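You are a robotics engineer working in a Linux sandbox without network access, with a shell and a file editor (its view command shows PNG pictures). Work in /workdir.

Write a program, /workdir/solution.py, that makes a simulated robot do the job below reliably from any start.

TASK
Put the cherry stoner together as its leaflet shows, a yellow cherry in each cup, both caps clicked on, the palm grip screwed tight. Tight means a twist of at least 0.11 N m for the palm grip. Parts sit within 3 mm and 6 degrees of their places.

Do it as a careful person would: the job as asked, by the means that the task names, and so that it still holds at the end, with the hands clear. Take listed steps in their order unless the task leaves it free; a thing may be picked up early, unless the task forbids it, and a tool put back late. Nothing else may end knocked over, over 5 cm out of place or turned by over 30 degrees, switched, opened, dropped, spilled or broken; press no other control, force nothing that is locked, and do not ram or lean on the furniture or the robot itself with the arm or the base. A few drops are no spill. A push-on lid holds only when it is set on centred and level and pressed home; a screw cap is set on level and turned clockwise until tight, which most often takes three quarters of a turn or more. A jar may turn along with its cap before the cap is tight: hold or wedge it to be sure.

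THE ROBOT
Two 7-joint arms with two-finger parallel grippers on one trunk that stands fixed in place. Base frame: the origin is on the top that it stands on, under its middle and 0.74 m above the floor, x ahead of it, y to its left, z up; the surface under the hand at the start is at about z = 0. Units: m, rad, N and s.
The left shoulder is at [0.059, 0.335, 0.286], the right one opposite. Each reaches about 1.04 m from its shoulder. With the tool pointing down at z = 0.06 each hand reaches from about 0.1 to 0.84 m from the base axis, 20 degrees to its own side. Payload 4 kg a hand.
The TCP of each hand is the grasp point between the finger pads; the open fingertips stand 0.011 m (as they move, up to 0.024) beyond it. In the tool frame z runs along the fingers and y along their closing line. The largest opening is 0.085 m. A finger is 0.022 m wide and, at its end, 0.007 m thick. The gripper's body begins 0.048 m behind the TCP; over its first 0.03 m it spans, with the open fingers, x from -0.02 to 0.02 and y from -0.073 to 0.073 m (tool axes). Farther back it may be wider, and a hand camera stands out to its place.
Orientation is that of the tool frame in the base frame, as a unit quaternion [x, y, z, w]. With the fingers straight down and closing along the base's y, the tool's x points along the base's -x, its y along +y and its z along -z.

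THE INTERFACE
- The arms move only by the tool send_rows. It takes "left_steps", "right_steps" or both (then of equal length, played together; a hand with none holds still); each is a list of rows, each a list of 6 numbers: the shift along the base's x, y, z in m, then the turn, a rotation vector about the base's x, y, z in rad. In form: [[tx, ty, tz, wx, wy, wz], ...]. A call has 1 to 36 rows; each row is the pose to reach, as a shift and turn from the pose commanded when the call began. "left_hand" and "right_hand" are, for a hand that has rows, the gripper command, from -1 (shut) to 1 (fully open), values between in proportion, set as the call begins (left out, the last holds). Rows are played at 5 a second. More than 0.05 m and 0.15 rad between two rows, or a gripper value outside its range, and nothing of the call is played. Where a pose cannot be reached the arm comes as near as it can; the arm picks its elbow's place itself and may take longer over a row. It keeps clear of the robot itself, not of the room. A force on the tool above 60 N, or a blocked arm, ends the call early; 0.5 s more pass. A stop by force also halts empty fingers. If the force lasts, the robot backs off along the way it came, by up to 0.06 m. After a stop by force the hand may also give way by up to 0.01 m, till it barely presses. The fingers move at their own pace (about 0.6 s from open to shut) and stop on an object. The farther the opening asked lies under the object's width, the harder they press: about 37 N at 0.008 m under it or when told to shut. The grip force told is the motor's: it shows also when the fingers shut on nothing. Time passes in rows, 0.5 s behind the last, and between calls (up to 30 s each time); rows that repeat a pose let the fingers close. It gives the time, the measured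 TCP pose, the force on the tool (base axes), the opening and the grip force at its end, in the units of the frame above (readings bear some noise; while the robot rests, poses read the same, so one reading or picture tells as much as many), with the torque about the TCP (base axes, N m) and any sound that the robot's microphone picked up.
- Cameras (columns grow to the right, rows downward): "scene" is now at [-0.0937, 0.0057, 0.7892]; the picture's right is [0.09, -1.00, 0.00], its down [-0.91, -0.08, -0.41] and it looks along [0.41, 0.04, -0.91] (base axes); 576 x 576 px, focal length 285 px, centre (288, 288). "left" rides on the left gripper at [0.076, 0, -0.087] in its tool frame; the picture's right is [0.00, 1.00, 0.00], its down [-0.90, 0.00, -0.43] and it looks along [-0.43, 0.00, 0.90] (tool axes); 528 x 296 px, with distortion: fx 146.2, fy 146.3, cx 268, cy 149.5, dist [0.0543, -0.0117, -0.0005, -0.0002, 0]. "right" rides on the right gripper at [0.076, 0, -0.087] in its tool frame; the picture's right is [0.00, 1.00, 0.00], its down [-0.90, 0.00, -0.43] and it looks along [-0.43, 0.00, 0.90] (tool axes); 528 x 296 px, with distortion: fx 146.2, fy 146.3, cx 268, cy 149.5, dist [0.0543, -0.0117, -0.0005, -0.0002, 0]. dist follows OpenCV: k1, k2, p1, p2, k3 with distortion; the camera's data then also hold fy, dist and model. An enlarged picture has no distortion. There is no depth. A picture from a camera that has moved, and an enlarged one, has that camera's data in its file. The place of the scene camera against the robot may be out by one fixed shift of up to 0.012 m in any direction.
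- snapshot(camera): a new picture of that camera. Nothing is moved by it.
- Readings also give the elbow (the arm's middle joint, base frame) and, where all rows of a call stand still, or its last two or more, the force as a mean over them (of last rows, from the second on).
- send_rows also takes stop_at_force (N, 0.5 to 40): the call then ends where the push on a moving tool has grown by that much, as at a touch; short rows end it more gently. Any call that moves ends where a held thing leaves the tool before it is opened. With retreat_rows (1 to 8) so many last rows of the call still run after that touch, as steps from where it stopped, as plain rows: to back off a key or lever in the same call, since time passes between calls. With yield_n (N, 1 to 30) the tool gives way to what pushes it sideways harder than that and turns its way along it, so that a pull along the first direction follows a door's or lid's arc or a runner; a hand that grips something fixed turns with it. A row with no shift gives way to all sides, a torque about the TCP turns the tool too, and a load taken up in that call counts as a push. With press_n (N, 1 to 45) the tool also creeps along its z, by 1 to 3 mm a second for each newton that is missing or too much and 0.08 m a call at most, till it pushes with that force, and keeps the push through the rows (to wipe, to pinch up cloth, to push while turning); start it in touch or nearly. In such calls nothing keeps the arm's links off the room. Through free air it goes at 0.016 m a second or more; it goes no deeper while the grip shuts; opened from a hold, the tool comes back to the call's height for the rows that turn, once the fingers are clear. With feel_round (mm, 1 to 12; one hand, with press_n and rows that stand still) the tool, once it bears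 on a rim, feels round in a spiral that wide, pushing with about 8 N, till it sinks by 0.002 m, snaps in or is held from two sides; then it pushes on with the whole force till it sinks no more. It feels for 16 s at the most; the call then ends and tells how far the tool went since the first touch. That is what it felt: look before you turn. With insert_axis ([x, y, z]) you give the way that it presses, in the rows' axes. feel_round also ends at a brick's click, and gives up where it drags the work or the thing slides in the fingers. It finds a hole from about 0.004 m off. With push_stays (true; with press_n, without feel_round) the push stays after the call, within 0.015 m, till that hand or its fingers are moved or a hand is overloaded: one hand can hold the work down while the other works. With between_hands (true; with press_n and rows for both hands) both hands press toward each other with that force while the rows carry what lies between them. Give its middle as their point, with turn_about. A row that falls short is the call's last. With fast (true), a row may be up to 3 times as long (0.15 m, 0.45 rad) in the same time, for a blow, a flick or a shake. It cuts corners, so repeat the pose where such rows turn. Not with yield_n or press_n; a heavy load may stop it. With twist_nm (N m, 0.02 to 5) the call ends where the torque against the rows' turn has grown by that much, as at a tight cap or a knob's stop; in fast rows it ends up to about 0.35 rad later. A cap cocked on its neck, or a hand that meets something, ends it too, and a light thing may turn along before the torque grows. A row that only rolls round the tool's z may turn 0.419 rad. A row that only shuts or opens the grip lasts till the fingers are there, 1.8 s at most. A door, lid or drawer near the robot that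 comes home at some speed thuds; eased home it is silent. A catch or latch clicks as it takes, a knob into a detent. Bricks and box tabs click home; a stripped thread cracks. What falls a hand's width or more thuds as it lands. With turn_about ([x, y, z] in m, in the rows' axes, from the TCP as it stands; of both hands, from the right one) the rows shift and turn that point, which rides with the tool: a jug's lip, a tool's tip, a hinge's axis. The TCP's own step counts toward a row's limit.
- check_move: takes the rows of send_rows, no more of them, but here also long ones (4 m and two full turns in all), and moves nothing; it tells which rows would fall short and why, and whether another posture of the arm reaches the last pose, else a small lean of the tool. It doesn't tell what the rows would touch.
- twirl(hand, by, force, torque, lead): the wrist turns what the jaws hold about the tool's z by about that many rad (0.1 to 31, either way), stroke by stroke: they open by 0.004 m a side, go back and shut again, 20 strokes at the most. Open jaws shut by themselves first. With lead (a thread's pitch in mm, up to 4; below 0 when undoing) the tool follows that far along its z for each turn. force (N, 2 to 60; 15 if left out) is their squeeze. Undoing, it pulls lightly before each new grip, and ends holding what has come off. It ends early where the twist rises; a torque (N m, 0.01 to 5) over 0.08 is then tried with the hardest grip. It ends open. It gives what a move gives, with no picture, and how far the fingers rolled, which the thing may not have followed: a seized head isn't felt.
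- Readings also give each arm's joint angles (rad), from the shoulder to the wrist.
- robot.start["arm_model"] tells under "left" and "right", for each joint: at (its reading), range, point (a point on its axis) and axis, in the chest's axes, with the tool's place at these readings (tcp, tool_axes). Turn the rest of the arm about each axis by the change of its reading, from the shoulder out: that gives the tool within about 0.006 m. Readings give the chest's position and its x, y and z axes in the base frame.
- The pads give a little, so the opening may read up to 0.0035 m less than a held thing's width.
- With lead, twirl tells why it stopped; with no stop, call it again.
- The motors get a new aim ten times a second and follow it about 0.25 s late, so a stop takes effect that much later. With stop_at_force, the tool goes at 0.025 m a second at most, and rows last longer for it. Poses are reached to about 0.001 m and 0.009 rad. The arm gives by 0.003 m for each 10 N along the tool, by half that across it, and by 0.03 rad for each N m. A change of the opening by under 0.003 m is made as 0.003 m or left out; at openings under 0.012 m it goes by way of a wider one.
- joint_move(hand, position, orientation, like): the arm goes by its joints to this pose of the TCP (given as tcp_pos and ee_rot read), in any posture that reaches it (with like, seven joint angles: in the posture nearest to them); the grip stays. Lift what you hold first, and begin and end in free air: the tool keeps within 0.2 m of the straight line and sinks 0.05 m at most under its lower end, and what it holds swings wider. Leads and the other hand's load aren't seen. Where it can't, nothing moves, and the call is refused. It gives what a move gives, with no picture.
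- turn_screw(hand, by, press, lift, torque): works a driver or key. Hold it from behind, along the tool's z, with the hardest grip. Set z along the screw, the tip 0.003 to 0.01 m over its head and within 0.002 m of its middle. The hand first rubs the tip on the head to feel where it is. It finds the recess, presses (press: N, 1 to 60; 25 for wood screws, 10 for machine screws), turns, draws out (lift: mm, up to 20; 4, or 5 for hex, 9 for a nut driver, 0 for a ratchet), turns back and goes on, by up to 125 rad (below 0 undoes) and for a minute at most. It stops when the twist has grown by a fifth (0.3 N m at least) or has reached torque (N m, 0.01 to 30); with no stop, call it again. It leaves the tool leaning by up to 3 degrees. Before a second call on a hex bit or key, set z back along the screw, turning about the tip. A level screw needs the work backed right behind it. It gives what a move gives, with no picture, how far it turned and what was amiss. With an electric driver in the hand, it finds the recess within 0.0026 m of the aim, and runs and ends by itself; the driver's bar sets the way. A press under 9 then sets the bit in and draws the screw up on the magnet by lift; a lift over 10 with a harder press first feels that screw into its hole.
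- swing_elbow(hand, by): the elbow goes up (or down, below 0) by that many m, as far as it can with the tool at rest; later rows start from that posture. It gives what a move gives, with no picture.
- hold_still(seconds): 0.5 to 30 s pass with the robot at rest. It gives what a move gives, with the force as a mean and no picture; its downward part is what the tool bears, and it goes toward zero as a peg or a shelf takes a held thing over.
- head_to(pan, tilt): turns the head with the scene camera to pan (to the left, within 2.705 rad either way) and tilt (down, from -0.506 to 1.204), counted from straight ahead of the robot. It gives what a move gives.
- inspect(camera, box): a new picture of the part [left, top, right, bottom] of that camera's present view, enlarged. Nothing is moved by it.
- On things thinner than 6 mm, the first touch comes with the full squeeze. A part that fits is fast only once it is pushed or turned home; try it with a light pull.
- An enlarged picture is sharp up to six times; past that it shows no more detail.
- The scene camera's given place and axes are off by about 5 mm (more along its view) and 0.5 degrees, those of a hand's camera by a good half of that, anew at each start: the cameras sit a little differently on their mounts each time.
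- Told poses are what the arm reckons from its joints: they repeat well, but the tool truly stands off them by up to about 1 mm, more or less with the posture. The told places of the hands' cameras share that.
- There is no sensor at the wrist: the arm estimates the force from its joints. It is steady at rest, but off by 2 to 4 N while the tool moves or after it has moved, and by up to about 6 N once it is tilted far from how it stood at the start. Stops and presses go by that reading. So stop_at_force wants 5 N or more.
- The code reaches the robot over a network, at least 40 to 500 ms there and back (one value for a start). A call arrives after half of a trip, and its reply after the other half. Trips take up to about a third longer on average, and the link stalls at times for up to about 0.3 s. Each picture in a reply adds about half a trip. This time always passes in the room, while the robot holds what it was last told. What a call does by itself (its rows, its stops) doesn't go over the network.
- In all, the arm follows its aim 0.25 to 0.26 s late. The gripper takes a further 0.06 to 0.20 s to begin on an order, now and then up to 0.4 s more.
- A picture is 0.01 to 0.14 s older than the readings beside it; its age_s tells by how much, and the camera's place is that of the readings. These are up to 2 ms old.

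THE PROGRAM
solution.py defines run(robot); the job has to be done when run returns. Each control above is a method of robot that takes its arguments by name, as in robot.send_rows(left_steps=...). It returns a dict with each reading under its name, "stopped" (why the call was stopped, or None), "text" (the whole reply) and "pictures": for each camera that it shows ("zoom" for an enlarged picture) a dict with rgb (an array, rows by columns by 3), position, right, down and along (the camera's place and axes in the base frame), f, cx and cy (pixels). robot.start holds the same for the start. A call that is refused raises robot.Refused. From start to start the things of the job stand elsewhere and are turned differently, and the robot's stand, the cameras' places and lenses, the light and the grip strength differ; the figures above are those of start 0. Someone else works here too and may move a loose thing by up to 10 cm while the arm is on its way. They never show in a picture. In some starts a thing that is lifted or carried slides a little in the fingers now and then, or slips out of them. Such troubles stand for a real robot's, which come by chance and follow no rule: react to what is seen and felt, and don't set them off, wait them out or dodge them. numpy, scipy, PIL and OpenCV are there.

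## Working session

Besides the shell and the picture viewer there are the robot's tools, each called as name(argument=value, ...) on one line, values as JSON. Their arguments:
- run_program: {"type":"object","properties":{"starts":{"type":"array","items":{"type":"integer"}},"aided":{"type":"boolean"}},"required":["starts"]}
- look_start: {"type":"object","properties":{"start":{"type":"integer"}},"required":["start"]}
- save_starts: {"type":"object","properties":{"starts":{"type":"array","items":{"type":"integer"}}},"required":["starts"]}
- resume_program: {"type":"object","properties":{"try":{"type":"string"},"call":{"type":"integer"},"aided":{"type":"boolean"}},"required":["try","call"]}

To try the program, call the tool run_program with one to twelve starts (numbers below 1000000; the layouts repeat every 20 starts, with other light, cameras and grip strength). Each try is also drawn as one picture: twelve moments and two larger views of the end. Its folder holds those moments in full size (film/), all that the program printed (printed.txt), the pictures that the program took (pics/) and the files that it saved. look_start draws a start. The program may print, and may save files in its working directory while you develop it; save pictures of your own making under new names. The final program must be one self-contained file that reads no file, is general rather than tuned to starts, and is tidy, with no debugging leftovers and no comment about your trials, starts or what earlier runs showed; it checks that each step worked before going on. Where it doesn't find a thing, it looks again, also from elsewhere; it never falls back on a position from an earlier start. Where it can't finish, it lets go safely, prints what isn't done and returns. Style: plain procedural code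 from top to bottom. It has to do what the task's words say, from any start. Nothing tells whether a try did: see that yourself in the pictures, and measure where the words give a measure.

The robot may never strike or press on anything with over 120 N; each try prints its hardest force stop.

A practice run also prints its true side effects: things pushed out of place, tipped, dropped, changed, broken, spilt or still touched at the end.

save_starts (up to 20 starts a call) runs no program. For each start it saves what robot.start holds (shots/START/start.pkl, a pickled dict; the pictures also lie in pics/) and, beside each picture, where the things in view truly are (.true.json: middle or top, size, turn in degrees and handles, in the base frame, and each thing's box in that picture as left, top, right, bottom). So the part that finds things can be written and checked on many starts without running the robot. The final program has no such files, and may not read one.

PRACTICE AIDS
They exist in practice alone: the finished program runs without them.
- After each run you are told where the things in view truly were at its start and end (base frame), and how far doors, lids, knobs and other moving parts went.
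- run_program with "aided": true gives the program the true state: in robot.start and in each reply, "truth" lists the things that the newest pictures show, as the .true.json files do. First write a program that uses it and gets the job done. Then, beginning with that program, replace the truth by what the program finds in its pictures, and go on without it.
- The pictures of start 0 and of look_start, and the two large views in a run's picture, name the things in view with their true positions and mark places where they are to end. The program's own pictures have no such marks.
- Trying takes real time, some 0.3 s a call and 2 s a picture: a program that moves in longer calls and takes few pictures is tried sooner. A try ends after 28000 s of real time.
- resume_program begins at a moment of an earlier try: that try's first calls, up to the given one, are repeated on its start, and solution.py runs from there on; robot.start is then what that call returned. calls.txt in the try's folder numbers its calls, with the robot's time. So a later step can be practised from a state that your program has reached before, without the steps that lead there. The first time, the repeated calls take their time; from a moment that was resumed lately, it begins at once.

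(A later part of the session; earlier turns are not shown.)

run_program(starts=[79,84,96,98,99,119], aided=true)

```text
start 79: the program ran to its end; ended at 46 s after 49 calls; force stops 0; side effects: none; picture: runs/026_start79/film.png
truly, at the start (base frame, m): stone tray middle [0.454, 0.341, 0.012], turned -89.0 degrees; cup plate middle [0.226, 0.013, 0.005], turned -106.0 degrees; yellow cherry middle [0.216, 0.353, 0.012], turned -28.0 degrees; yellow cherry middle [0.218, 0.235, 0.012], turned -3.0 degrees; yellow cherry middle [0.318, 0.452, 0.012], turned -56.0 degrees; yellow cherry middle [0.264, 0.222, 0.012], turned 86.0 degrees; yellow cherry middle [0.609, 0.329, 0.012], turned 138.0 degrees; yellow cherry middle [0.515, 0.258, 0.012], turned 150.0 degrees; return spring middle [0.333, -0.25, 0.028], turned 135.0 degrees; return spring middle [0.521, -0.132, 0.028], turned -133.0 degrees; punch bar middle [0.246, 0.04, 0.022], turned -72.0 degrees; post cap middle [0.567, -0.272, 0.01], turned -41.0 degrees; post cap middle [0.493, -0.244, 0.01], turned 109.0 degrees; palm grip middle [0.127, -0.075, 0.017], turned -99.0 degrees; stoner base middle [0.358, 0.08, 0.068], turned -90.0 degrees; cherry holder middle [0.318, 0.34, 0.007], turned -90.0 degrees
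truly, at the end (base frame, m): stone tray middle [0.454, 0.341, 0.012], turned -89.0 degrees; cup plate middle [0.226, 0.013, 0.005], turned -106.0 degrees; yellow cherry middle [0.216, 0.353, 0.012], turned -28.0 degrees; yellow cherry middle [0.218, 0.235, 0.012], turned -3.0 degrees; yellow cherry middle [0.318, 0.452, 0.012], turned -56.0 degrees; yellow cherry middle [0.264, 0.222, 0.012], turned 86.0 degrees; yellow cherry middle [0.609, 0.329, 0.012], turned 138.0 degrees; yellow cherry middle [0.515, 0.258, 0.012], turned 150.0 degrees; return spring middle [0.333, -0.25, 0.028], turned 135.0 degrees; return spring middle [0.521, -0.132, 0.028], turned -133.0 degrees; punch bar middle [0.246, 0.04, 0.022], turned -72.0 degrees; post cap middle [0.567, -0.272, 0.01], turned -41.0 degrees; post cap middle [0.493, -0.244, 0.01], turned 109.0 degrees; palm grip middle [0.127, -0.075, 0.017], turned -99.0 degrees; planter tank middle [0.433, -0.66, 0.034], turned -90.0 degrees; herb planter leaflet middle [0.647, -0.66, 0.133], turned -90.0 degrees

start 84: the program ran to its end; ended at 53 s after 49 calls; force stops 0; side effects: none; picture: runs/026_start84/film.png
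truly, at the start (base frame, m): stone tray middle [0.448, 0.245, 0.012], turned -90.0 degrees; cup plate middle [0.242, -0.026, 0.005], turned -90.0 degrees; yellow cherry middle [0.594, 0.227, 0.012], turned -143.0 degrees; yellow cherry middle [0.346, 0.383, 0.012], turned -139.0 degrees; yellow cherry middle [0.158, 0.126, 0.012], turned -48.0 degrees; yellow cherry middle [0.506, 0.139, 0.012], turned 41.0 degrees; yellow cherry middle [0.154, 0.357, 0.012], turned -159.0 degrees; yellow cherry middle [0.389, 0.313, 0.012], turned -50.0 degrees; return spring middle [0.495, -0.166, 0.028], turned 120.0 degrees; return spring middle [0.284, -0.308, 0.028], turned -42.0 degrees; punch bar middle [0.132, 0.083, 0.012], turned 104.0 degrees; post cap middle [0.186, -0.182, 0.01], turned -114.0 degrees; post cap middle [0.177, -0.118, 0.01], turned -174.0 degrees; palm grip middle [0.583, -0.362, 0.017], turned 114.0 degrees; cherry stoner leaflet middle [0.644, -0.028, 0.133], turned -91.0 degrees; punch bar holder middle [0.473, -0.02, 0.023], turned -90.0 degrees
truly, at the end (base frame, m): stone tray middle [0.448, 0.245, 0.012], turned -90.0 degrees; cup plate middle [0.242, -0.026, 0.005], turned -90.0 degrees; yellow cherry middle [0.594, 0.227, 0.012], turned -143.0 degrees; yellow cherry middle [0.346, 0.383, 0.012], turned -139.0 degrees; yellow cherry middle [0.158, 0.126, 0.012], turned -48.0 degrees; yellow cherry middle [0.506, 0.139, 0.012], turned 41.0 degrees; yellow cherry middle [0.154, 0.357, 0.012], turned -159.0 degrees; yellow cherry middle [0.389, 0.313, 0.012], turned -50.0 degrees; return spring middle [0.495, -0.166, 0.028], turned 120.0 degrees; return spring middle [0.284, -0.308, 0.028], turned -42.0 degrees; punch bar middle [0.132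, 0.083, 0.012], turned 104.0 degrees; post cap middle [0.186, -0.182, 0.01], turned -114.0 degrees; post cap middle [0.177, -0.118, 0.01], turned -174.0 degrees; palm grip middle [0.583, -0.362, 0.017], turned 114.0 degrees; blue chive pot middle [0.438, -0.535, 0.057], turned -90.0 degrees; yellow thyme pot middle [0.298, -0.53, 0.044], turned -90.0 degrees

start 96: the program ran to its end; ended at 37 s after 49 calls; force stops 0; side effects: none; picture: runs/026_start96/film.png
truly, at the start (base frame, m): stone tray middle [0.461, 0.258, 0.012], turned -86.0 degrees; cup plate middle [0.224, -0.081, 0.005], turned -113.0 degrees; yellow cherry middle [0.141, 0.201, 0.012], turned -83.0 degrees; yellow cherry middle [0.311, 0.354, 0.012], turned 103.0 degrees; yellow cherry middle [0.505, 0.125, 0.012], turned -161.0 degrees; yellow cherry middle [0.225, 0.129, 0.012], turned -92.0 degrees; yellow cherry middle [0.218, 0.226, 0.012], turned 160.0 degrees; yellow cherry middle [0.552, 0.242, 0.012], turned 43.0 degrees; return spring middle [0.489, -0.325, 0.028], turned 169.0 degrees; return spring middle [0.386, -0.238, 0.028], turned -170.0 degrees; punch bar middle [0.165, -0.047, 0.017], turned 90.0 degrees; post cap middle [0.308, -0.249, 0.01], turned -99.0 degrees; post cap middle [0.432, -0.356, 0.01], turned -81.0 degrees; palm grip middle [0.177, -0.343, 0.017], turned -16.0 degrees; punch bar holder middle [0.473, -0.02, 0.023], turned -90.0 degrees; cherry stoner leaflet middle [0.644, -0.022, 0.133], turned -90.0 degrees
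truly, at the end (base frame, m): stone tray middle [0.461, 0.258, 0.012], turned -86.0 degrees; cup plate middle [0.224, -0.081, 0.005], turned -113.0 degrees; yellow cherry middle [0.141, 0.201, 0.012], turned -83.0 degrees; yellow cherry middle [0.311, 0.354, 0.012], turned 103.0 degrees; yellow cherry middle [0.505, 0.125, 0.012], turned -161.0 degrees; yellow cherry middle [0.225, 0.129, 0.012], turned -92.0 degrees; yellow cherry middle [0.218, 0.226, 0.012], turned 160.0 degrees; yellow cherry middle [0.552, 0.242, 0.012], turned 43.0 degrees; return spring middle [0.489, -0.325, 0.028], turned 169.0 degrees; return spring middle [0.386, -0.238, 0.028], turned -170.0 degrees; punch bar middle [0.165, -0.047, 0.017], turned 90.0 degrees; post cap middle [0.308, -0.249, 0.01], turned -99.0 degrees; post cap middle [0.432, -0.356, 0.01], turned -81.0 degrees; palm grip middle [0.177, -0.343, 0.017], turned -16.0 degrees; blue chive pot middle [0.438, -0.535, 0.057], turned -90.0 degrees; yellow thyme pot middle [0.298, -0.53, 0.044], turned -90.0 degrees

start 98: the program ran to its end; ended at 34 s after 49 calls; force stops 0; side effects: none; picture: runs/026_start98/film.png
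truly, at the start (base frame, m): stone tray middle [0.348, 0.245, 0.012], turned -90.0 degrees; cup plate middle [0.171, -0.102, 0.005], turned -92.0 degrees; yellow cherry middle [0.457, 0.232, 0.012], turned -103.0 degrees; yellow cherry middle [0.273, 0.138, 0.012], turned 3.0 degrees; yellow cherry middle [0.172, -0.011, 0.022], turned 38.0 degrees; yellow cherry middle [0.136, 0.109, 0.012], turned 147.0 degrees; yellow cherry middle [0.418, 0.151, 0.012], turned 179.0 degrees; yellow cherry middle [0.529, 0.266, 0.012], turned 83.0 degrees; return spring middle [0.18, -0.091, 0.038], turned -177.0 degrees; return spring middle [0.329, -0.14, 0.028], turned -70.0 degrees; punch bar middle [0.095, -0.114, 0.012], turned 87.0 degrees; post cap middle [0.394, -0.17, 0.01], turned 27.0 degrees; post cap middle [0.346, -0.181, 0.01], turned -30.0 degrees; palm grip middle [0.412, -0.396, 0.017], turned -129.0 degrees; cherry stoner leaflet middle [0.547, -0.02, 0.133], turned -90.0 degrees; punch bar holder middle [0.373, -0.02, 0.023], turned -90.0 degrees
truly, at the end (base frame, m): stone tray middle [0.348, 0.245, 0.012], turned -90.0 degrees; cup plate middle [0.171, -0.102, 0.005], turned -92.0 degrees; yellow cherry middle [0.457, 0.232, 0.012], turned -103.0 degrees; yellow cherry middle [0.273, 0.138, 0.012], turned 3.0 degrees; yellow cherry middle [0.172, -0.011, 0.022], turned 38.0 degrees; yellow cherry middle [0.136, 0.109, 0.012], turned 147.0 degrees; yellow cherry middle [0.418, 0.151, 0.012], turned 179.0 degrees; yellow cherry middle [0.529, 0.266, 0.012], turned 83.0 degrees; return spring middle [0.18, -0.091, 0.038], turned -177.0 degrees; return spring middle [0.329, -0.14, 0.028], turned -70.0 degrees; punch bar middle [0.095, -0.114, 0.012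], turned 87.0 degrees; post cap middle [0.394, -0.17, 0.01], turned 27.0 degrees; post cap middle [0.346, -0.181, 0.01], turned -30.0 degrees; palm grip middle [0.412, -0.396, 0.017], turned -129.0 degrees; blue chive pot middle [0.338, -0.535, 0.057], turned -90.0 degrees; herb planter leaflet middle [0.547, -0.76, 0.133], turned -90.0 degrees

start 99: the program ran to its end; ended at 35 s after 49 calls; force stops 0; side effects: none; picture: runs/026_start99/film.png
truly, at the start (base frame, m): stone tray middle [0.454, 0.341, 0.012], turned -89.0 degrees; cup plate middle [0.226, 0.013, 0.005], turned -106.0 degrees; yellow cherry middle [0.216, 0.353, 0.012], turned -28.0 degrees; yellow cherry middle [0.218, 0.235, 0.012], turned -3.0 degrees; yellow cherry middle [0.318, 0.452, 0.012], turned -56.0 degrees; yellow cherry middle [0.264, 0.222, 0.012], turned 86.0 degrees; yellow cherry middle [0.609, 0.329, 0.012], turned 138.0 degrees; yellow cherry middle [0.515, 0.258, 0.012], turned 150.0 degrees; return spring middle [0.333, -0.25, 0.028], turned 135.0 degrees; return spring middle [0.521, -0.132, 0.028], turned -133.0 degrees; punch bar middle [0.246, 0.04, 0.022], turned -72.0 degrees; post cap middle [0.567, -0.272, 0.01], turned -41.0 degrees; post cap middle [0.493, -0.244, 0.01], turned 109.0 degrees; palm grip middle [0.127, -0.075, 0.017], turned -99.0 degrees; stoner base middle [0.358, 0.08, 0.068], turned -90.0 degrees; spring holder middle [0.428, -0.17, 0.016], turned -90.0 degrees
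truly, at the end (base frame, m): stone tray middle [0.454, 0.341, 0.012], turned -89.0 degrees; cup plate middle [0.226, 0.013, 0.005], turned -106.0 degrees; yellow cherry middle [0.216, 0.353, 0.012], turned -28.0 degrees; yellow cherry middle [0.218, 0.235, 0.012], turned -3.0 degrees; yellow cherry middle [0.318, 0.452, 0.012], turned -56.0 degrees; yellow cherry middle [0.264, 0.222, 0.012], turned 86.0 degrees; yellow cherry middle [0.609, 0.329, 0.012], turned 138.0 degrees; yellow cherry middle [0.515, 0.258, 0.012], turned 150.0 degrees; return spring middle [0.333, -0.25, 0.028], turned 135.0 degrees; return spring middle [0.521, -0.132, 0.028], turned -133.0 degrees; punch bar middle [0.246, 0.04, 0.022], turned -72.0 degrees; post cap middle [0.567, -0.272, 0.01], turned -41.0 degrees; post cap middle [0.493, -0.244, 0.01], turned 109.0 degrees; palm grip middle [0.127, -0.075, 0.017], turned -99.0 degrees; planter tank middle [0.433, -0.66, 0.034], turned -90.0 degrees; herb planter leaflet middle [0.647, -0.66, 0.133], turned -90.0 degrees

start 119: the program ran to its end; ended at 29 s after 49 calls; force stops 0; side effects: none; picture: runs/026_start119/film.png
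truly, at the start (base frame, m): stone tray middle [0.454, 0.341, 0.012], turned -89.0 degrees; cup plate middle [0.226, 0.013, 0.005], turned -106.0 degrees; yellow cherry middle [0.216, 0.354, 0.012], turned -28.0 degrees; yellow cherry middle [0.218, 0.235, 0.012], turned -3.0 degrees; yellow cherry middle [0.318, 0.452, 0.012], turned -56.0 degrees; yellow cherry middle [0.264, 0.222, 0.012], turned 86.0 degrees; yellow cherry middle [0.609, 0.329, 0.012], turned 138.0 degrees; yellow cherry middle [0.515, 0.258, 0.012], turned 150.0 degrees; return spring middle [0.333, -0.25, 0.028], turned 135.0 degrees; return spring middle [0.521, -0.132, 0.028], turned -133.0 degrees; punch bar middle [0.246, 0.04, 0.022], turned -72.0 degrees; post cap middle [0.567, -0.271, 0.01], turned -41.0 degrees; post cap middle [0.493, -0.243, 0.01], turned 109.0 degrees; palm grip middle [0.127, -0.075, 0.017], turned -99.0 degrees; cherry stoner leaflet middle [0.648, 0.058, 0.133], turned -91.0 degrees; punch bar holder middle [0.473, 0.08, 0.023], turned -90.0 degrees
truly, at the end (base frame, m): stone tray middle [0.454, 0.341, 0.012], turned -89.0 degrees; cup plate middle [0.226, 0.013, 0.005], turned -106.0 degrees; yellow cherry middle [0.216, 0.354, 0.012], turned -28.0 degrees; yellow cherry middle [0.218, 0.235, 0.012], turned -3.0 degrees; yellow cherry middle [0.318, 0.452, 0.012], turned -56.0 degrees; yellow cherry middle [0.264, 0.222, 0.012], turned 86.0 degrees; yellow cherry middle [0.609, 0.329, 0.012], turned 138.0 degrees; yellow cherry middle [0.515, 0.258, 0.012], turned 150.0 degrees; return spring middle [0.333, -0.25, 0.028], turned 135.0 degrees; return spring middle [0.521, -0.132, 0.028], turned -133.0 degrees; punch bar middle [0.246, 0.04, 0.022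], turned -72.0 degrees; post cap middle [0.567, -0.271, 0.01], turned -41.0 degrees; post cap middle [0.493, -0.243, 0.01], turned 109.0 degrees; palm grip middle [0.127, -0.075, 0.017], turned -99.0 degrees; planter tank middle [0.433, -0.66, 0.034], turned -90.0 degrees; herb planter leaflet middle [0.647, -0.66, 0.133], turned -90.0 degrees
```

```bash
cd /workdir && ls src dev && wc -l src/*.py && cat build.sh && cat src/10_head.py src/20_arm.py
```

```text
dev:
aft.py
aim.py
bs.py
cal.py
cal0.py
cal1.py
crops.py
det.py
detaft.py
detall.sh
detsm.py
dims.py
drop.py
dropflow.py
dump.py
e1.py
e2.py
e3.py
e4.py
e5.py
e6.py
e7.py
fv.py
hold.py
hooks.py
ins.py
ld.py
lg.sh
lib0.py
m0.npy
m1.npy
mounts
off.py
plan.py
planaft.py
planall.sh
recls.py
res.py
sb.sh
shim.py
show.py
spr.py
st.py
stat.py
truth.json
truth.py
v.py
x1.py
x2.py

src:
10_head.py
20_arm.py
25_shapes.py
27_parts.py
30_pictures.py
40_finding.py
50_planning.py
60_looking.py
70_handling.py
80_job.py
   87 src/10_head.py
  168 src/20_arm.py
   64 src/25_shapes.py
   94 src/27_parts.py
  190 src/30_pictures.py
  279 src/40_finding.py
  261 src/50_planning.py
  170 src/60_looking.py
  302 src/70_handling.py
  112 src/80_job.py
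 1727 total
#!/bin/sh
# usage: build.sh final | build.sh dev [TRUTH=0/1] [KEEP=0/1] [RESUME=path] [EXTRA=file]
cd /workdir
cat src/*.py > solution.py
if [ "$1" != final ]; then
  shift; TRUTH=0; KEEP=1; RESUME=; EXTRA=; STOP=1
  for a in "$@"; do eval "$a"; done
  printf '\nTRUTH_SHOTS = %s; KEEP = %s; RESUME = "%s"; STOP = %s\n' $TRUTH $KEEP "$RESUME" $STOP >> solution.py
  cat dev/hooks.py >> solution.py
  [ -n "$EXTRA" ] && cat $EXTRA >> solution.py
fi
python3 -m py_compile solution.py && wc -l solution.py
"""Puts the cherry stoner together: tray, cup plate, cherries, springs, punch bar, caps, palm grip.

Lengths are in metres and poses are 4x4 matrices in the robot's base frame. A part's own frame has
its origin in the middle of its underside, z up and, for a long part, x along it.
"""
import copy
import itertools
from contextlib import suppress
from types import SimpleNamespace

import cv2
import numpy as np
from scipy import ndimage
from scipy.optimize import least_squares
from scipy.spatial import ConvexHull
from scipy.spatial.transform import Rotation

HANDS = ("left", "right")
SIDE = {"left": 1, "right": -1}
OTHER = {"left": "right", "right": "left"}
UP = np.array([0.0, 0.0, 1.0])

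# The arms: shoulder of the left one, link lengths, joint limits, and the hand camera's mount.
SHOULDER = np.array([0.06, 0.33, 0.286])
UPPER_ARM, FOREARM, WRIST_TO_TCP = 0.421, 0.3144, 0.3095
JOINT_LIMITS = np.array([3.054, 2.199, 3.054, 2.531, 3.054, 2.042, 3.054])
CAMERA_IN_TOOL = np.array([[0.0, -0.9021, -0.4315, 0.076],
                           [1.0, 0.0, 0.0, 0.0],
                           [0.0, -0.4315, 0.9021, -0.087],
                           [0.0, 0.0, 0.0, 1.0]])

# What the program knows at any moment.
S = SimpleNamespace()


class Setback(Exception):
    """A step did not work out; the caller may try it again."""


# ---------------------------------------------------------------- poses

def shift(x=0.0, y=0.0, z=0.0):
    pose = np.eye(4)
    pose[:3, 3] = x, y, z
    return pose


def turn(x=0.0, y=0.0, z=0.0):
    """The pose that turns by a rotation vector."""
    pose = np.eye(4)
    pose[:3, :3] = cv2.Rodrigues(np.array([x, y, z], float))[0]
    return pose


def flat_pose(x, y, z=0.0, yaw=0.0):
    return shift(x, y, z) @ turn(z=yaw)


def tool_pose(place, yaw=0.0, lean=0.0):
    """Fingers down; at yaw 0 the camera faces the robot, and a positive lean raises it."""
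    return shift(*place) @ turn(z=yaw) @ turn(y=np.pi + lean)


def inverse(pose):
    return np.linalg.inv(pose)


def apply(pose, points):
    return np.asarray(points, float) @ pose[:3, :3].T + pose[:3, 3]


def rotation_between(first, second):
    return Rotation.from_matrix(second[:3, :3] @ first[:3, :3].T).as_rotvec()


def distance(first, second):
    return np.linalg.norm(first[:3, 3] - second[:3, 3])


def yaw_of(pose):
    return np.arctan2(pose[1, 0], pose[0, 0])


def unit(vectors):
    return vectors / np.maximum(np.linalg.norm(vectors, axis=-1, keepdims=True), 1e-12)


# ---------------------------------------------------------------- kinematics

def zyz_angles(frames):
    return (np.arctan2(frames[..., 1, 2], frames[..., 0, 2]),
            np.arccos(np.clip(frames[..., 2, 2], -1, 1)),
            np.arctan2(frames[..., 2, 1], -frames[..., 2, 0]))


def postures(hand, poses, swivel=0.35):
    """Approximate joint angles for tool poses, with the elbow swung outward from straight up."""
    mirror = np.diag([1.0, SIDE[hand], 1.0, 1.0])
    poses = mirror @ np.asarray(poses) @ mirror
    span = poses[..., :3, 3] - WRIST_TO_TCP * poses[..., :3, 2] - SHOULDER
    length = np.linalg.norm(span, axis=-1, keepdims=True)
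    along = span / length
    outward = unit(np.cross(UP, along))
    height = np.cos(swivel) * np.cross(along, outward) + np.sin(swivel) * outward
    cosine = np.clip((UPPER_ARM**2 + length**2 - FOREARM**2) / (2 * UPPER_ARM * length), -1, 1)
    upper = cosine * along + np.sqrt(1 - cosine**2) * height
    fore = unit(span - UPPER_ARM * upper)
    hinge = np.cross(height, along)
    q1, q2, q3 = zyz_angles(np.stack([np.cross(hinge, upper), hinge, upper], -1))
    q4 = np.arccos(np.clip((upper * fore).sum(-1), -1, 1))
    wrist = np.stack([np.cross(hinge, fore), hinge, fore], -2) @ poses[..., :3, :3]
    q5, q6, q7 = zyz_angles(wrist)
    return np.stack([-q1, q2, q3, q4, q5, q6, (q7 + 2 * np.pi) % (2 * np.pi) - np.pi], -1)


def strain(hand, poses):
    """How awkward tool poses are for an arm: 0 when easy, infinite when out of reach."""
    angles = postures(hand, poses)
    room = JOINT_LIMITS - np.abs(angles)
    room[..., [0, 2]] = 1.0
    room[..., 3] = np.minimum(room[..., 3] + 0.02, angles[..., 3] - 0.45)
    room[..., 6] -= 0.25
    cost = (np.clip(1 - room / 0.45, 0, None)**2).sum(-1)
    return np.where(room.min(-1) > 0.04, cost, np.inf)


def shoulder_place(hand):
    return SHOULDER[:2] * [1, SIDE[hand]]


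def glide(hand, first, second, fine=1):
    """Poses a row apart from one pose to the next.

    The tool rolls the way that the wrist has room for, and a long move bends round the shoulder.
    """
    axis = np.cross(first[:3, 2], second[:3, 2])
    swing = unit(axis) * np.arctan2(np.linalg.norm(axis), first[:3, 2] @ second[:3, 2])
    roll = yaw_of(inverse(turn(*swing) @ first) @ second)
    far = distance(first, second) > 0.15
    if abs(roll) > 0.8 or far:
        here = distance(first, tool(hand)) < 0.005 and np.linalg.norm(rotation_between(first, tool(hand))) < 0.05
        begin = joints(hand)[6] if here else postures(hand, first)[6]
        wanted = SIDE[hand] * (postures(hand, second)[6] - begin)
        roll += 2 * np.pi * np.round((wanted - roll) / (2 * np.pi))
    line = np.linspace(first[:3, 3], second[:3, 3], 21)
    if far:
        spokes = line[:, :2] - shoulder_place(hand)
        radii = np.linalg.norm(spokes, axis=1, keepdims=True)
        line[:, :2] += unit(spokes) * np.clip(min(radii[0, 0], radii[-1, 0], 0.44) - radii, 0, None)
    length = 20 * np.linalg.norm(np.diff(line, axis=0), axis=1).max()
    count = fine * int(np.ceil(max(length / 0.047, np.hypot(roll, np.linalg.norm(swing)) / 0.14, 1)))
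    poses = []
    for part in np.arange(1, count + 1) / count:
        pose = turn(*swing * part) @ first @ turn(z=roll * part)
        pose[:3, 3] = [np.interp(20 * part, range(21), line[:, axis]) for axis in range(3)]
        poses.append(pose)
    return poses


def trace(hand, stops):
    return [pose for pair in zip(stops, stops[1:]) for pose in glide(hand, *pair)]


# ---------------------------------------------------------------- moving

def command(name, **arguments):
    reply = getattr(S.robot, name)(**arguments)
    if "left_tcp_pos" in reply:
        S.reading = reply
        S.sounds += str(reply.get("heard"))
    return reply


def tool(hand):
    place, spin = S.reading_offset[hand]
    pose = shift(*place + S.reading[hand + "_tcp_pos"])
    pose[:3, :3] = (Rotation.from_rotvec(spin) * Rotation.from_quat(S.reading[hand + "_ee_rot"])).as_matrix()
    return pose


def joints(hand):
    return np.array(S.reading[hand + "_joint angles"])


def opening(hand):
    return S.reading[hand + "_finger_gap"]


def tip_depth(gap):
    """How far the fingertips stand beyond the TCP."""
    return 0.024 - 0.013 * ((gap - 0.01) / 0.075)**2


def rows_for(hand, poses):
    aim = S.aim[hand]
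    return [np.r_[pose[:3, 3] - aim[:3, 3], rotation_between(aim, pose)].tolist() for pose in poses]


def forget_aim(hand):
    """The commanded pose is not told; after a stop it is taken from the readings again."""
    S.aim[hand], S.aim_count[hand] = tool(hand), 1


def settle_aim(hand, pose):
    """Averages the readings of free moves into the commanded pose."""
    if distance(pose, tool(hand)) > 0.002:
        forget_aim(hand)
        return
    S.aim_count[hand] += 1
    share = 1 / S.aim_count[hand]
    aim = turn(*share * rotation_between(pose, tool(hand))) @ pose
    aim[:3, 3] = pose[:3, 3] + share * (tool(hand)[:3, 3] - pose[:3, 3])
    S.aim[hand] = aim


def play(paths, gap=None, **options):
    """Plays a list of poses for each given hand; tells whether all of them arrived."""
    count = max(len(poses) for poses in paths.values())
    paths = {hand: poses + poses[-1:] * (count - len(poses)) for hand, poses in paths.items()}
    for begin in range(0, count, 36):
        arguments = {hand + "_steps": rows_for(hand, poses[begin:begin + 36]) for hand, poses in paths.items()}
        if gap is not None:
            arguments.update({hand + "_hand": float(np.clip(gap / 0.0425 - 1, -1, 1)) for hand in paths})
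        reply = command("send_rows", **arguments, **options)
        short = any("out of reach" in key for key in reply)
        for hand, poses in paths.items():
            if short or reply["stopped"] or "press_n" in options:
                forget_aim(hand)
            else:
                settle_aim(hand, poses[begin:begin + 36][-1])
        if short or reply["stopped"]:
            return False
    return True


def move(hand, *stops, **options):
    return play({hand: trace(hand, [S.aim[hand], *stops])}, **options)


def set_gap(hand, gap):
    play({hand: [S.aim[hand]]}, gap=gap)


def jump(hand, pose):
    """Goes by the joints to a pose high above the table, into the arm's usual posture."""
    try:
        command("joint_move", hand=hand, position=pose[:3, 3].tolist(),
                orientation=Rotation.from_matrix(pose[:3, :3]).as_quat().tolist(),
                like=postures(hand, pose).tolist())
    except S.robot.Refused:
        return False
    forget_aim(hand)
    return distance(pose, tool(hand)) < 0.005
```

```bash
cd /workdir && cat src/25_shapes.py src/27_parts.py src/30_pictures.py
```

```text
# ---------------------------------------------------------------- shapes

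def block(x, y, z):
    """The corners of a box, from its spans in mm."""
    return np.array(list(itertools.product(x, y, z))) / 1000


def ring(radius, z, x=0.0, count=24):
    angles = np.arange(count) * 2 * np.pi / count
    return np.column_stack([x + radius * np.cos(angles), radius * np.sin(angles), np.full(count, z)]) / 1000


def rod(radius, z, x=0.0):
    return np.vstack([ring(radius, height, x) for height in z])


def ball(radius):
    return np.vstack([ring(radius * np.sin(angle), radius * (1 - np.cos(angle)))
                      for angle in np.linspace(0, np.pi, 13)])


def limb(first, second, radius):
    """A rod between two points of the base frame."""
    along = unit(second - first)
    across = unit(np.cross(along, [0.9, 0.3, 0.1]))
    circle = ring(1000 * radius, 0, count=12) @ [across, np.cross(along, across), along]
    return np.vstack([first + circle, second + circle])


def skin(pieces, spacing):
    """Points spread over the surfaces of convex pieces."""
    points = []
    for piece in pieces:
        for corners in piece[ConvexHull(piece).simplices]:
            count = int(np.linalg.norm(corners - np.roll(corners, 1, 0), axis=1).max() / spacing) + 1
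            i, j = np.tril_indices(count + 1)
            points.append(np.column_stack([count - i, i - j, j]) / count @ corners)
    points = np.vstack(points)
    return points[np.unique((points / (0.7 * spacing)).round(), axis=0, return_index=True)[1]]


def gripper_blocks(gap):
    """The gripper and the wrist, in the tool frame."""
    half, tip = 500 * gap, 1000 * tip_depth(gap)
    fingers = [block((-wide, wide), (side * half, side * (half + thick)), (back, tip - front))
               for wide, thick, front, back in ((11, 7, 0, tip - 38), (11, 13.5, 6.5, tip - 40),
                                                (14, 22, 35, tip - 46), (18, 35, 43, -50))
               for side in (-1, 1)]
    return fingers + [block((-20, 20), (-75, 75), (-103, -48)), block((-47, 47), (-47, 47), (-350, -103)),
                      block((-56, -30), (-16, 16), (-125, -84)), block((55, 100), (-22, 22), (-125, -84)),
                      block((0, 88), (-46, 46), (-220, -125))]


TRUNK = [rod(50, (0, 95)), block((-35, 75), (-26, 26), (93, 119)), block((-45, 22), (-24, 24), (119, 500))]
TRUNK += [rod(50, (0, 340)) + [SHOULDER[0], side * SHOULDER[1], 0] for side in (-1, 1)]


def arm_pieces(hand):
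    """An arm as it stands now, without its gripper."""
    elbow = np.array(S.reading[hand + "_elbow"])
    wrist = apply(tool(hand), [0, 0, -WRIST_TO_TCP])
    return [limb(SHOULDER * [1, SIDE[hand], 1], elbow, 0.075), limb(elbow, wrist, 0.06)]


# ---------------------------------------------------------------- the things on the table

PARTS = {"tray": 1, "plate": 1, "bar": 1, "palm grip": 1, "cap": 2, "cherry": 6, "spring": 2}
LONG = ("tray", "plate", "bar")
FASTENED = ("cap", "palm grip")
POSTS = (-116, 116)
CUPS = (-80, -48, -16, 16, 48, 80)
PUNCHES = [rod(2.5, (0, 30), x) for x in CUPS]
GRIP_HEAD = np.vstack([ring(11, 15), rod(20, (20, 28.5)), ring(16, 31), ring(8, 34)])
CAP_FACES = [rod(8.4, (0.5, 19))]

# Each kind of thing as convex pieces.
SOLIDS = {
    "base": [block((-135, 135), (-45, 45), (0, 17))]
    + [rod(radius, span, x) for x in POSTS for radius, span in ((9.5, (17, 44)), (4, (44, 136)))]
    + [block((end * 55, end * 101), (-28, 28), (17, 23)) for end in (-1, 1)],
    "tray": [block((-97, 97), (-24, 24), (0, 24))],
    "plate": [block((-130, 130), (-19, 19), (0, 10))],
    "cherry": [ball(12)],
    "spring": [rod(7, (0, 56))],
    "bar": [block((-130, 130), (-12, 12), (30, 42)), rod(3, (42, 54))] + PUNCHES,
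    "cap": [rod(9, (0, 20))],
    "palm grip": [GRIP_HEAD, rod(11, (0, 15))],
    "cherry holder": [block((-75, 75), (-50, 50), (0, 13))],
    "spring holder": [block((-50, 50), (-25, 25), (0, 12))] + [rod(4, (12, 32), x) for x in (-20, 20)],
    "bar holder": [block((-110, 110), (-22, 22), (0, 4))]
    + [block((end * 94, end * 108), (-22, 22), (4, 46)) for end in (-1, 1)],
    "hidden bar holder": [block((-150, 150), (-22, 22), (0, 4))]
    + [block((end * 55, end * 150), (-22, 22), (4, 46)) for end in (-1, 1)],
    "leaflet": [np.vstack([block((-210, 210), (4, -188), (0,)), block((-210, 210), (-92,), (265,))])],
}
SKINS = {kind: skin(pieces, 0.014 if kind == "leaflet" else 0.005) for kind, pieces in SOLIDS.items()}


def sight(kind, look, least, faces, holes=(), rest=np.eye(4), turns=0, floors=(0.0,), pinch=None):
    """How a kind of thing shows in one of its resting poses, and how it is taken from there.

    The outlines of its faces and holes are matched against the look of its material, and count from the
    least merit on. It is sought through so many half turns, on floors of the given heights. The pinch
    gives, in mm, the width, the height at which it is held, how far the tips reach below that, and the
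    places along it where it may be held, best first.
    """
    return SimpleNamespace(kind=kind, look=look, least=least, faces=faces, holes=list(holes), rest=rest,
                           turns=turns, floors=floors, pinch=pinch, upright=rest[2, 2] > 0.9)


RAISED = (0.0, 0.011)
ALONG = (0, 8, -8, 16, -16, 26, -26)
SIGHTS = [
    sight("base", "grey", 1.25, [block((-135, 135), (-45, 45), (14.5,))], turns=1),
    sight("leaflet", "white", 0.8, [block((-210, 210), (-4, 4), (0,))], turns=1),
    sight("cherry holder", "beech", 0.85, [block((-75, 75), (-50, 50), (13,))], turns=1),
    sight("spring holder", "beech", 0.85, [block((-50, 50), (-25, 25), (12,))], turns=1),
    sight("bar holder", "beech", 0.65, [block((-108, 108), (-22, 22), (4,))], turns=1),
    sight("tray", "red", 0.9, SOLIDS["tray"], turns=1, floors=(0.0, 0.017), pinch=(48, 14, 8, ALONG)),
    sight("plate", "white", 1.1, [block((-130, 130), (-19, 19), (10,))],
          [ring(7.7, 10, x) for x in CUPS] + [ring(4.5, 10, x) for x in POSTS], turns=1, pinch=(38, 6, 4, ALONG)),
    sight("bar", "grey", 1.0, [block((-130, 130), (-12, 12), (42,))], [ring(4.7, 42, x) for x in POSTS],
          turns=1, floors=(0.01,), pinch=(24, 36, 8, ALONG)),
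    sight("bar", "grey", 0.8, [block((-130, 130), (12,), (30, 42))] + PUNCHES,
          rest=shift(0, 0.036, 0.012) @ turn(x=np.pi / 2), turns=2, floors=(0.0, 0.01), pinch=(12, 12, 7, (32, -32))),
    sight("palm grip", "black", 1.1, SOLIDS["palm grip"], floors=RAISED, pinch=(40, 23, 7, (0,))),
    sight("palm grip", "black", 1.1, SOLIDS["palm grip"], rest=shift(-0.019, 0, 0.01) @ turn(y=1.1), turns=2,
          floors=RAISED, pinch=(40, 21, 8, (2,))),
    sight("palm grip", "black", 1.1, SOLIDS["palm grip"], rest=shift(z=0.034) @ turn(y=np.pi), floors=RAISED,
          pinch=(40, 11, 7, (0,))),
    sight("cap", "red", 1.05, CAP_FACES, floors=RAISED, pinch=(18, 13, 7, (0, 5, -5))),
    sight("cap", "red", 1.05, CAP_FACES, rest=shift(-0.01, 0, 0.009) @ turn(y=np.pi / 2), turns=2, floors=RAISED,
          pinch=(18, 9, 6, (4.5,))),
    sight("cap", "red", 1.05, CAP_FACES, rest=shift(z=0.02) @ turn(y=np.pi), floors=RAISED, pinch=(18, 13, 6, (3, -3))),
    sight("cherry", "fruit", 0.8, SOLIDS["cherry"], floors=RAISED, pinch=(24, 12, 6, (0, 5, -5))),
    sight("spring", "wire", 0.9, SOLIDS["spring"], floors=RAISED, pinch=(14, 45, 12, (0, 5, -5))),
    sight("spring", "wire", 0.95, SOLIDS["spring"], rest=shift(-0.028, 0, 0.007) @ turn(y=np.pi / 2), turns=1,
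          floors=RAISED, pinch=(14, 7, 5, (15,))),
]
UPRIGHT = {seen.kind: seen for seen in SIGHTS if seen.upright}
LYING = {seen.kind: seen for seen in SIGHTS if abs(seen.rest[2, 2]) < 0.9}


def step(kind, x, z, entry, rest=0, force=8):
    """A part's seat on the base (mm), and how it gets there.

    The entry is how far above the seat it first meets what guides it. It is brought down to the rest
    height above the seat, or until it pushes with the force.
    """
    return SimpleNamespace(kind=kind, seat=shift(x / 1000, 0, z / 1000), entry=entry / 1000, rest=rest / 1000,
                           force=force)


STEPS = ([step("tray", 0, 17, 6), step("plate", 0, 44, 92)] + [step("cherry", x, 51, 12, 1, 6) for x in CUPS]
         + [step("spring", x, 54, 82) for x in POSTS] + [step("bar", 0, 80, 26)]
         + [step("cap", x, 123, 13, -10, 20) for x in POSTS] + [step("palm grip", 0, 122, 12, 3, 6)])


# ---------------------------------------------------------------- pictures

PIXELS_A_METRE = 2000


def camera_frame(data):
    pose = shift(*data["position"])
    pose[:3, :3] = Rotation.from_matrix(np.column_stack([data["right"], data["down"], data["along"]])).as_matrix()
    return pose


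def camera_pose(picture):
    return picture.told @ S.mount[picture.camera]


def project(picture, points):
    local = apply(inverse(camera_pose(picture)), points)
    return local[..., :2] / np.maximum(local[..., 2:], 0.005) * picture.f + picture.centre


def paint(picture, pieces, grow=0):
    """Marks the pixels that these convex pieces cover."""
    mask = np.zeros(picture.rgb.shape[:2], np.uint8)
    for piece in pieces:
        if apply(inverse(camera_pose(picture)), piece)[:, 2].min() > 0.005:
            cv2.fillConvexPoly(mask, cv2.convexHull(project(picture, piece).round().astype(np.int32)), 1)
    return cv2.dilate(mask, np.ones((2 * grow + 1, 2 * grow + 1), np.uint8)) > 0


def develop(picture, robot_pieces):
    """Adds where the robot is not in the way, and brightness and tints as against the wooden top."""
    picture.clear = ~paint(picture, robot_pieces, 4)
    red, green, blue = cv2.split(np.log(cv2.GaussianBlur(picture.rgb.astype(np.float32), (0, 0), 0.8) + 12))
    tints = np.dstack([green, red - green, green - blue])
    wood = picture.clear & (np.abs(tints - [4.9, 0.27, 0.6]) < [0.8, 0.17, 0.3]).all(-1)
    if wood.mean() > 0.05:
        S.wood[picture.camera] = np.median(tints[wood][::7], axis=0)
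    picture.wood = S.wood[picture.camera]
    picture.tints = (tints - picture.wood).astype(np.float32)
    picture.look = None
    return picture


def enlarge(camera, box, depth=np.inf):
    """An enlarged picture; what lies of the robot beyond the depth is mere background."""
    data = command("inspect", camera=camera, box=[int(edge) for edge in box])["pictures"]["zoom"]
    picture = SimpleNamespace(camera=camera, rgb=np.asarray(data["rgb"]), told=camera_frame(data), f=data["f"],
                              centre=np.array([data["cx"], data["cy"]]) - 0.5,
                              tool=tool(camera) if camera in HANDS else None)
    pieces = list(TRUNK)
    for hand in HANDS:
        pieces += arm_pieces(hand) + [apply(tool(hand), piece) for piece in gripper_blocks(opening(hand))]
    view = inverse(picture.told)
    return develop(picture, [piece for piece in pieces if apply(view, piece)[:, 2].min() < depth])


def photograph(camera, points):
    """A list with one enlarged picture that takes in these points, or none if they are out of view."""
    lens = S.lens[camera]
    told = camera_frame(lens) if camera == "scene" else tool(camera) @ CAMERA_IN_TOOL
    local = apply(inverse(told @ S.mount[camera]), points)
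    rays = np.clip(local[:, :2] / np.maximum(local[:, 2:], 0.01), -1.6, 1.6)
    square = (rays**2).sum(1, keepdims=True)
    k1, k2 = lens.get("dist", (0, 0))[:2]
    pixels = rays * (1 + k1 * square + k2 * square**2) * lens["f"] + [lens["cx"], lens["cy"]]
    size = np.array(np.shape(lens["rgb"])[1::-1])
    low, high = np.clip(pixels.min(0), 0, size), np.clip(pixels.max(0) + 1, 0, size)
    if (high - low).min() < 8:
        return []
    span = size * min(1, max(*(high - low) / size, lens["f"] / (PIXELS_A_METRE * max(local[:, 2].mean(), 0.1))))
    low = np.clip((low + high - span) / 2, 0, size - span)
    return [enlarge(camera, [*low, *low + span], local[:, 2].max())]


def without(pictures, things):
    """The pictures with these things blanked out."""
    pieces = [apply(thing.pose, piece) for thing in things for piece in SOLIDS[thing.kind]]
    pictures = [copy.copy(picture) for picture in pictures]
    for picture in pictures:
        picture.clear = picture.clear & ~paint(picture, pieces, 3)
    return pictures


def grid(low, high, step):
    """A patch of the table: rows run along x, columns along y."""
    low = np.asarray(low[:2], float)
    return SimpleNamespace(low=low, step=step, shape=tuple(((high[:2] - low) / step).astype(int) + 1))


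def from_above(picture, image, area, height):
    """What an image holds where the points of a level patch appear in it; 0 outside of it."""
    view = inverse(camera_pose(picture))[:3] @ np.array(
        [[0, area.step, area.low[0]], [area.step, 0, area.low[1]], [0, 0, height], [0, 0, 1]])
    lens = np.array([[picture.f, 0, picture.centre[0]], [0, picture.f, picture.centre[1]], [0, 0, 1]])
    return cv2.warpPerspective(image.astype(np.float32), lens @ view, area.shape[::-1],
                               flags=cv2.INTER_LINEAR | cv2.WARP_INVERSE_MAP)


def ramp(values, zero, one):
    return np.clip((values - zero) / (one - zero), 0, 1)


# ---------------------------------------------------------------- calibration

def align_readings(hand, views):
    """Takes out the steady offset between a tool's readings and the told places of its camera."""
    slopes, gaps = [], []
    for picture in (view[0] for view in views if view[0].camera == hand):
        pose = picture.told @ inverse(CAMERA_IN_TOOL)
        slopes.append(np.hstack([np.eye(3), pose[:3, :2]]))
        gaps.append(np.column_stack([pose[:3, 3] - picture.tool[:3, 3], rotation_between(picture.tool, pose)]))
    S.reading_offset[hand] = np.linalg.lstsq(np.vstack(slopes), np.vstack(gaps), rcond=None)[0][:3].T
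    forget_aim(hand)


def grain_map(pictures, area):
    """The table's grain as seen from one place, and where it is bare wood."""
    grain, bare = np.zeros(area.shape, np.float32), np.zeros(area.shape, bool)
    for picture in pictures:
        wood = picture.clear & (np.abs(picture.tints) < [0.8, 0.1, 0.2]).all(-1)
        light = from_above(picture, picture.tints @ [2, 0, -1], area, 0)
        detail = cv2.GaussianBlur(light, (0, 0), 0.9) - cv2.GaussianBlur(light, (0, 0), 2.6)
        good = (from_above(picture, wood, area, 0) > 0.99) & (np.abs(detail) < 0.09)
        good = cv2.erode(good.astype(np.uint8), np.ones((9, 9), np.uint8)) > 0
        grain[good] = detail[good]
        bare |= good
    return grain, cv2.blur(bare.astype(np.float32), (36, 36)) > 0.93


def match_grain(first, second, area, reach):
    """Pairs of table points that show the same grain in two maps, with a weight matrix for each."""
    half = 18
    both = first[1] & second[1]
    edge = half + reach
    pairs = []
    for i, j in itertools.product(*(range(edge, size - edge, 28) for size in area.shape)):
        if not both[i, j]:
            continue
        score = cv2.matchTemplate(second[0][i - edge:i + edge, j - edge:j + edge],
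                                  first[0][i - half:i + half, j - half:j + half], cv2.TM_CCOEFF_NORMED)
        k, m = np.unravel_index(score.argmax(), score.shape)
        if score[k, m] < 0.55 or not (0 < k < 2 * reach and 0 < m < 2 * reach):
            continue
        top = score[k - 1:k + 2, m - 1:m + 2].astype(float)
        skew = (top[0, 2] + top[2, 0] - top[0, 0] - top[2, 2]) / 4
        sharpness = np.array([[top[:, 1] @ [-1, 2, -1], skew], [skew, top[1] @ [-1, 2, -1]]])
        if np.linalg.eigvalsh(sharpness)[0] > 0.001:
            peak = np.linalg.solve(sharpness, [top[2, 1] - top[0, 1], top[1, 2] - top[1, 0]]) / 2
            spots = np.array([[i, j], [i + k - reach, j + m - reach] + peak]) * area.step + area.low
            pairs.append((*spots, np.linalg.cholesky(np.linalg.inv(np.linalg.inv(sharpness) / 20 + np.eye(2)))))
    return [np.array(column) for column in zip(*pairs)]


def calibrate(views, area):
    """Corrects how the three cameras sit, so that all views agree on the grain of the table."""
    cameras = list(S.mount)
    spread = np.array([[0.012] * 3 + [0.01] * 3 if camera == "scene" else [0.003] * 3 + [0.005] * 3
                       for camera in cameras]).ravel()

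    def mounts(values):
        return {camera: shift(*six[:3]) @ turn(*six[3:]) for camera, six in zip(cameras, values.reshape(-1, 6))}

    def rays(view, spots):
        return apply(inverse(camera_pose(view[0])), np.column_stack([spots, np.zeros(len(spots))]))

    def landing(view, directions, mount):
        pose = view[0].told @ mount[view[0].camera]
        directions = directions @ pose[:3, :3].T
        return pose[:2, 3] - directions[:, :2] * pose[2, 3] / directions[:, 2:]

    def misfit(values, links):
        mount = mounts(values)
        gaps = [np.einsum("ni,nij->nj", landing(a, rays_a, mount) - landing(b, rays_b, mount), weights).ravel()
                for a, rays_a, b, rays_b, weights in links]
        return np.concatenate([1000 * gap for gap in gaps] + [values / spread])

    values = np.zeros(len(spread))
    for reach in (30, 6, 3):
        maps = [grain_map(view, area) for view in views]
        links = []
        for (a, map_a), (b, map_b) in itertools.combinations(zip(views, maps), 2):
            pairs = match_grain(map_a, map_b, area, reach)
            if pairs:
                links.append((a, rays(a, pairs[0]), b, rays(b, pairs[1]), pairs[2]))
        result = least_squares(misfit, values, args=(links,), loss="soft_l1", f_scale=0.3, x_scale=0.001, max_nfev=30)
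        values = result.x
        S.mount = mounts(values)
    return np.median(np.abs(result.fun)), len(result.fun) // 2
```

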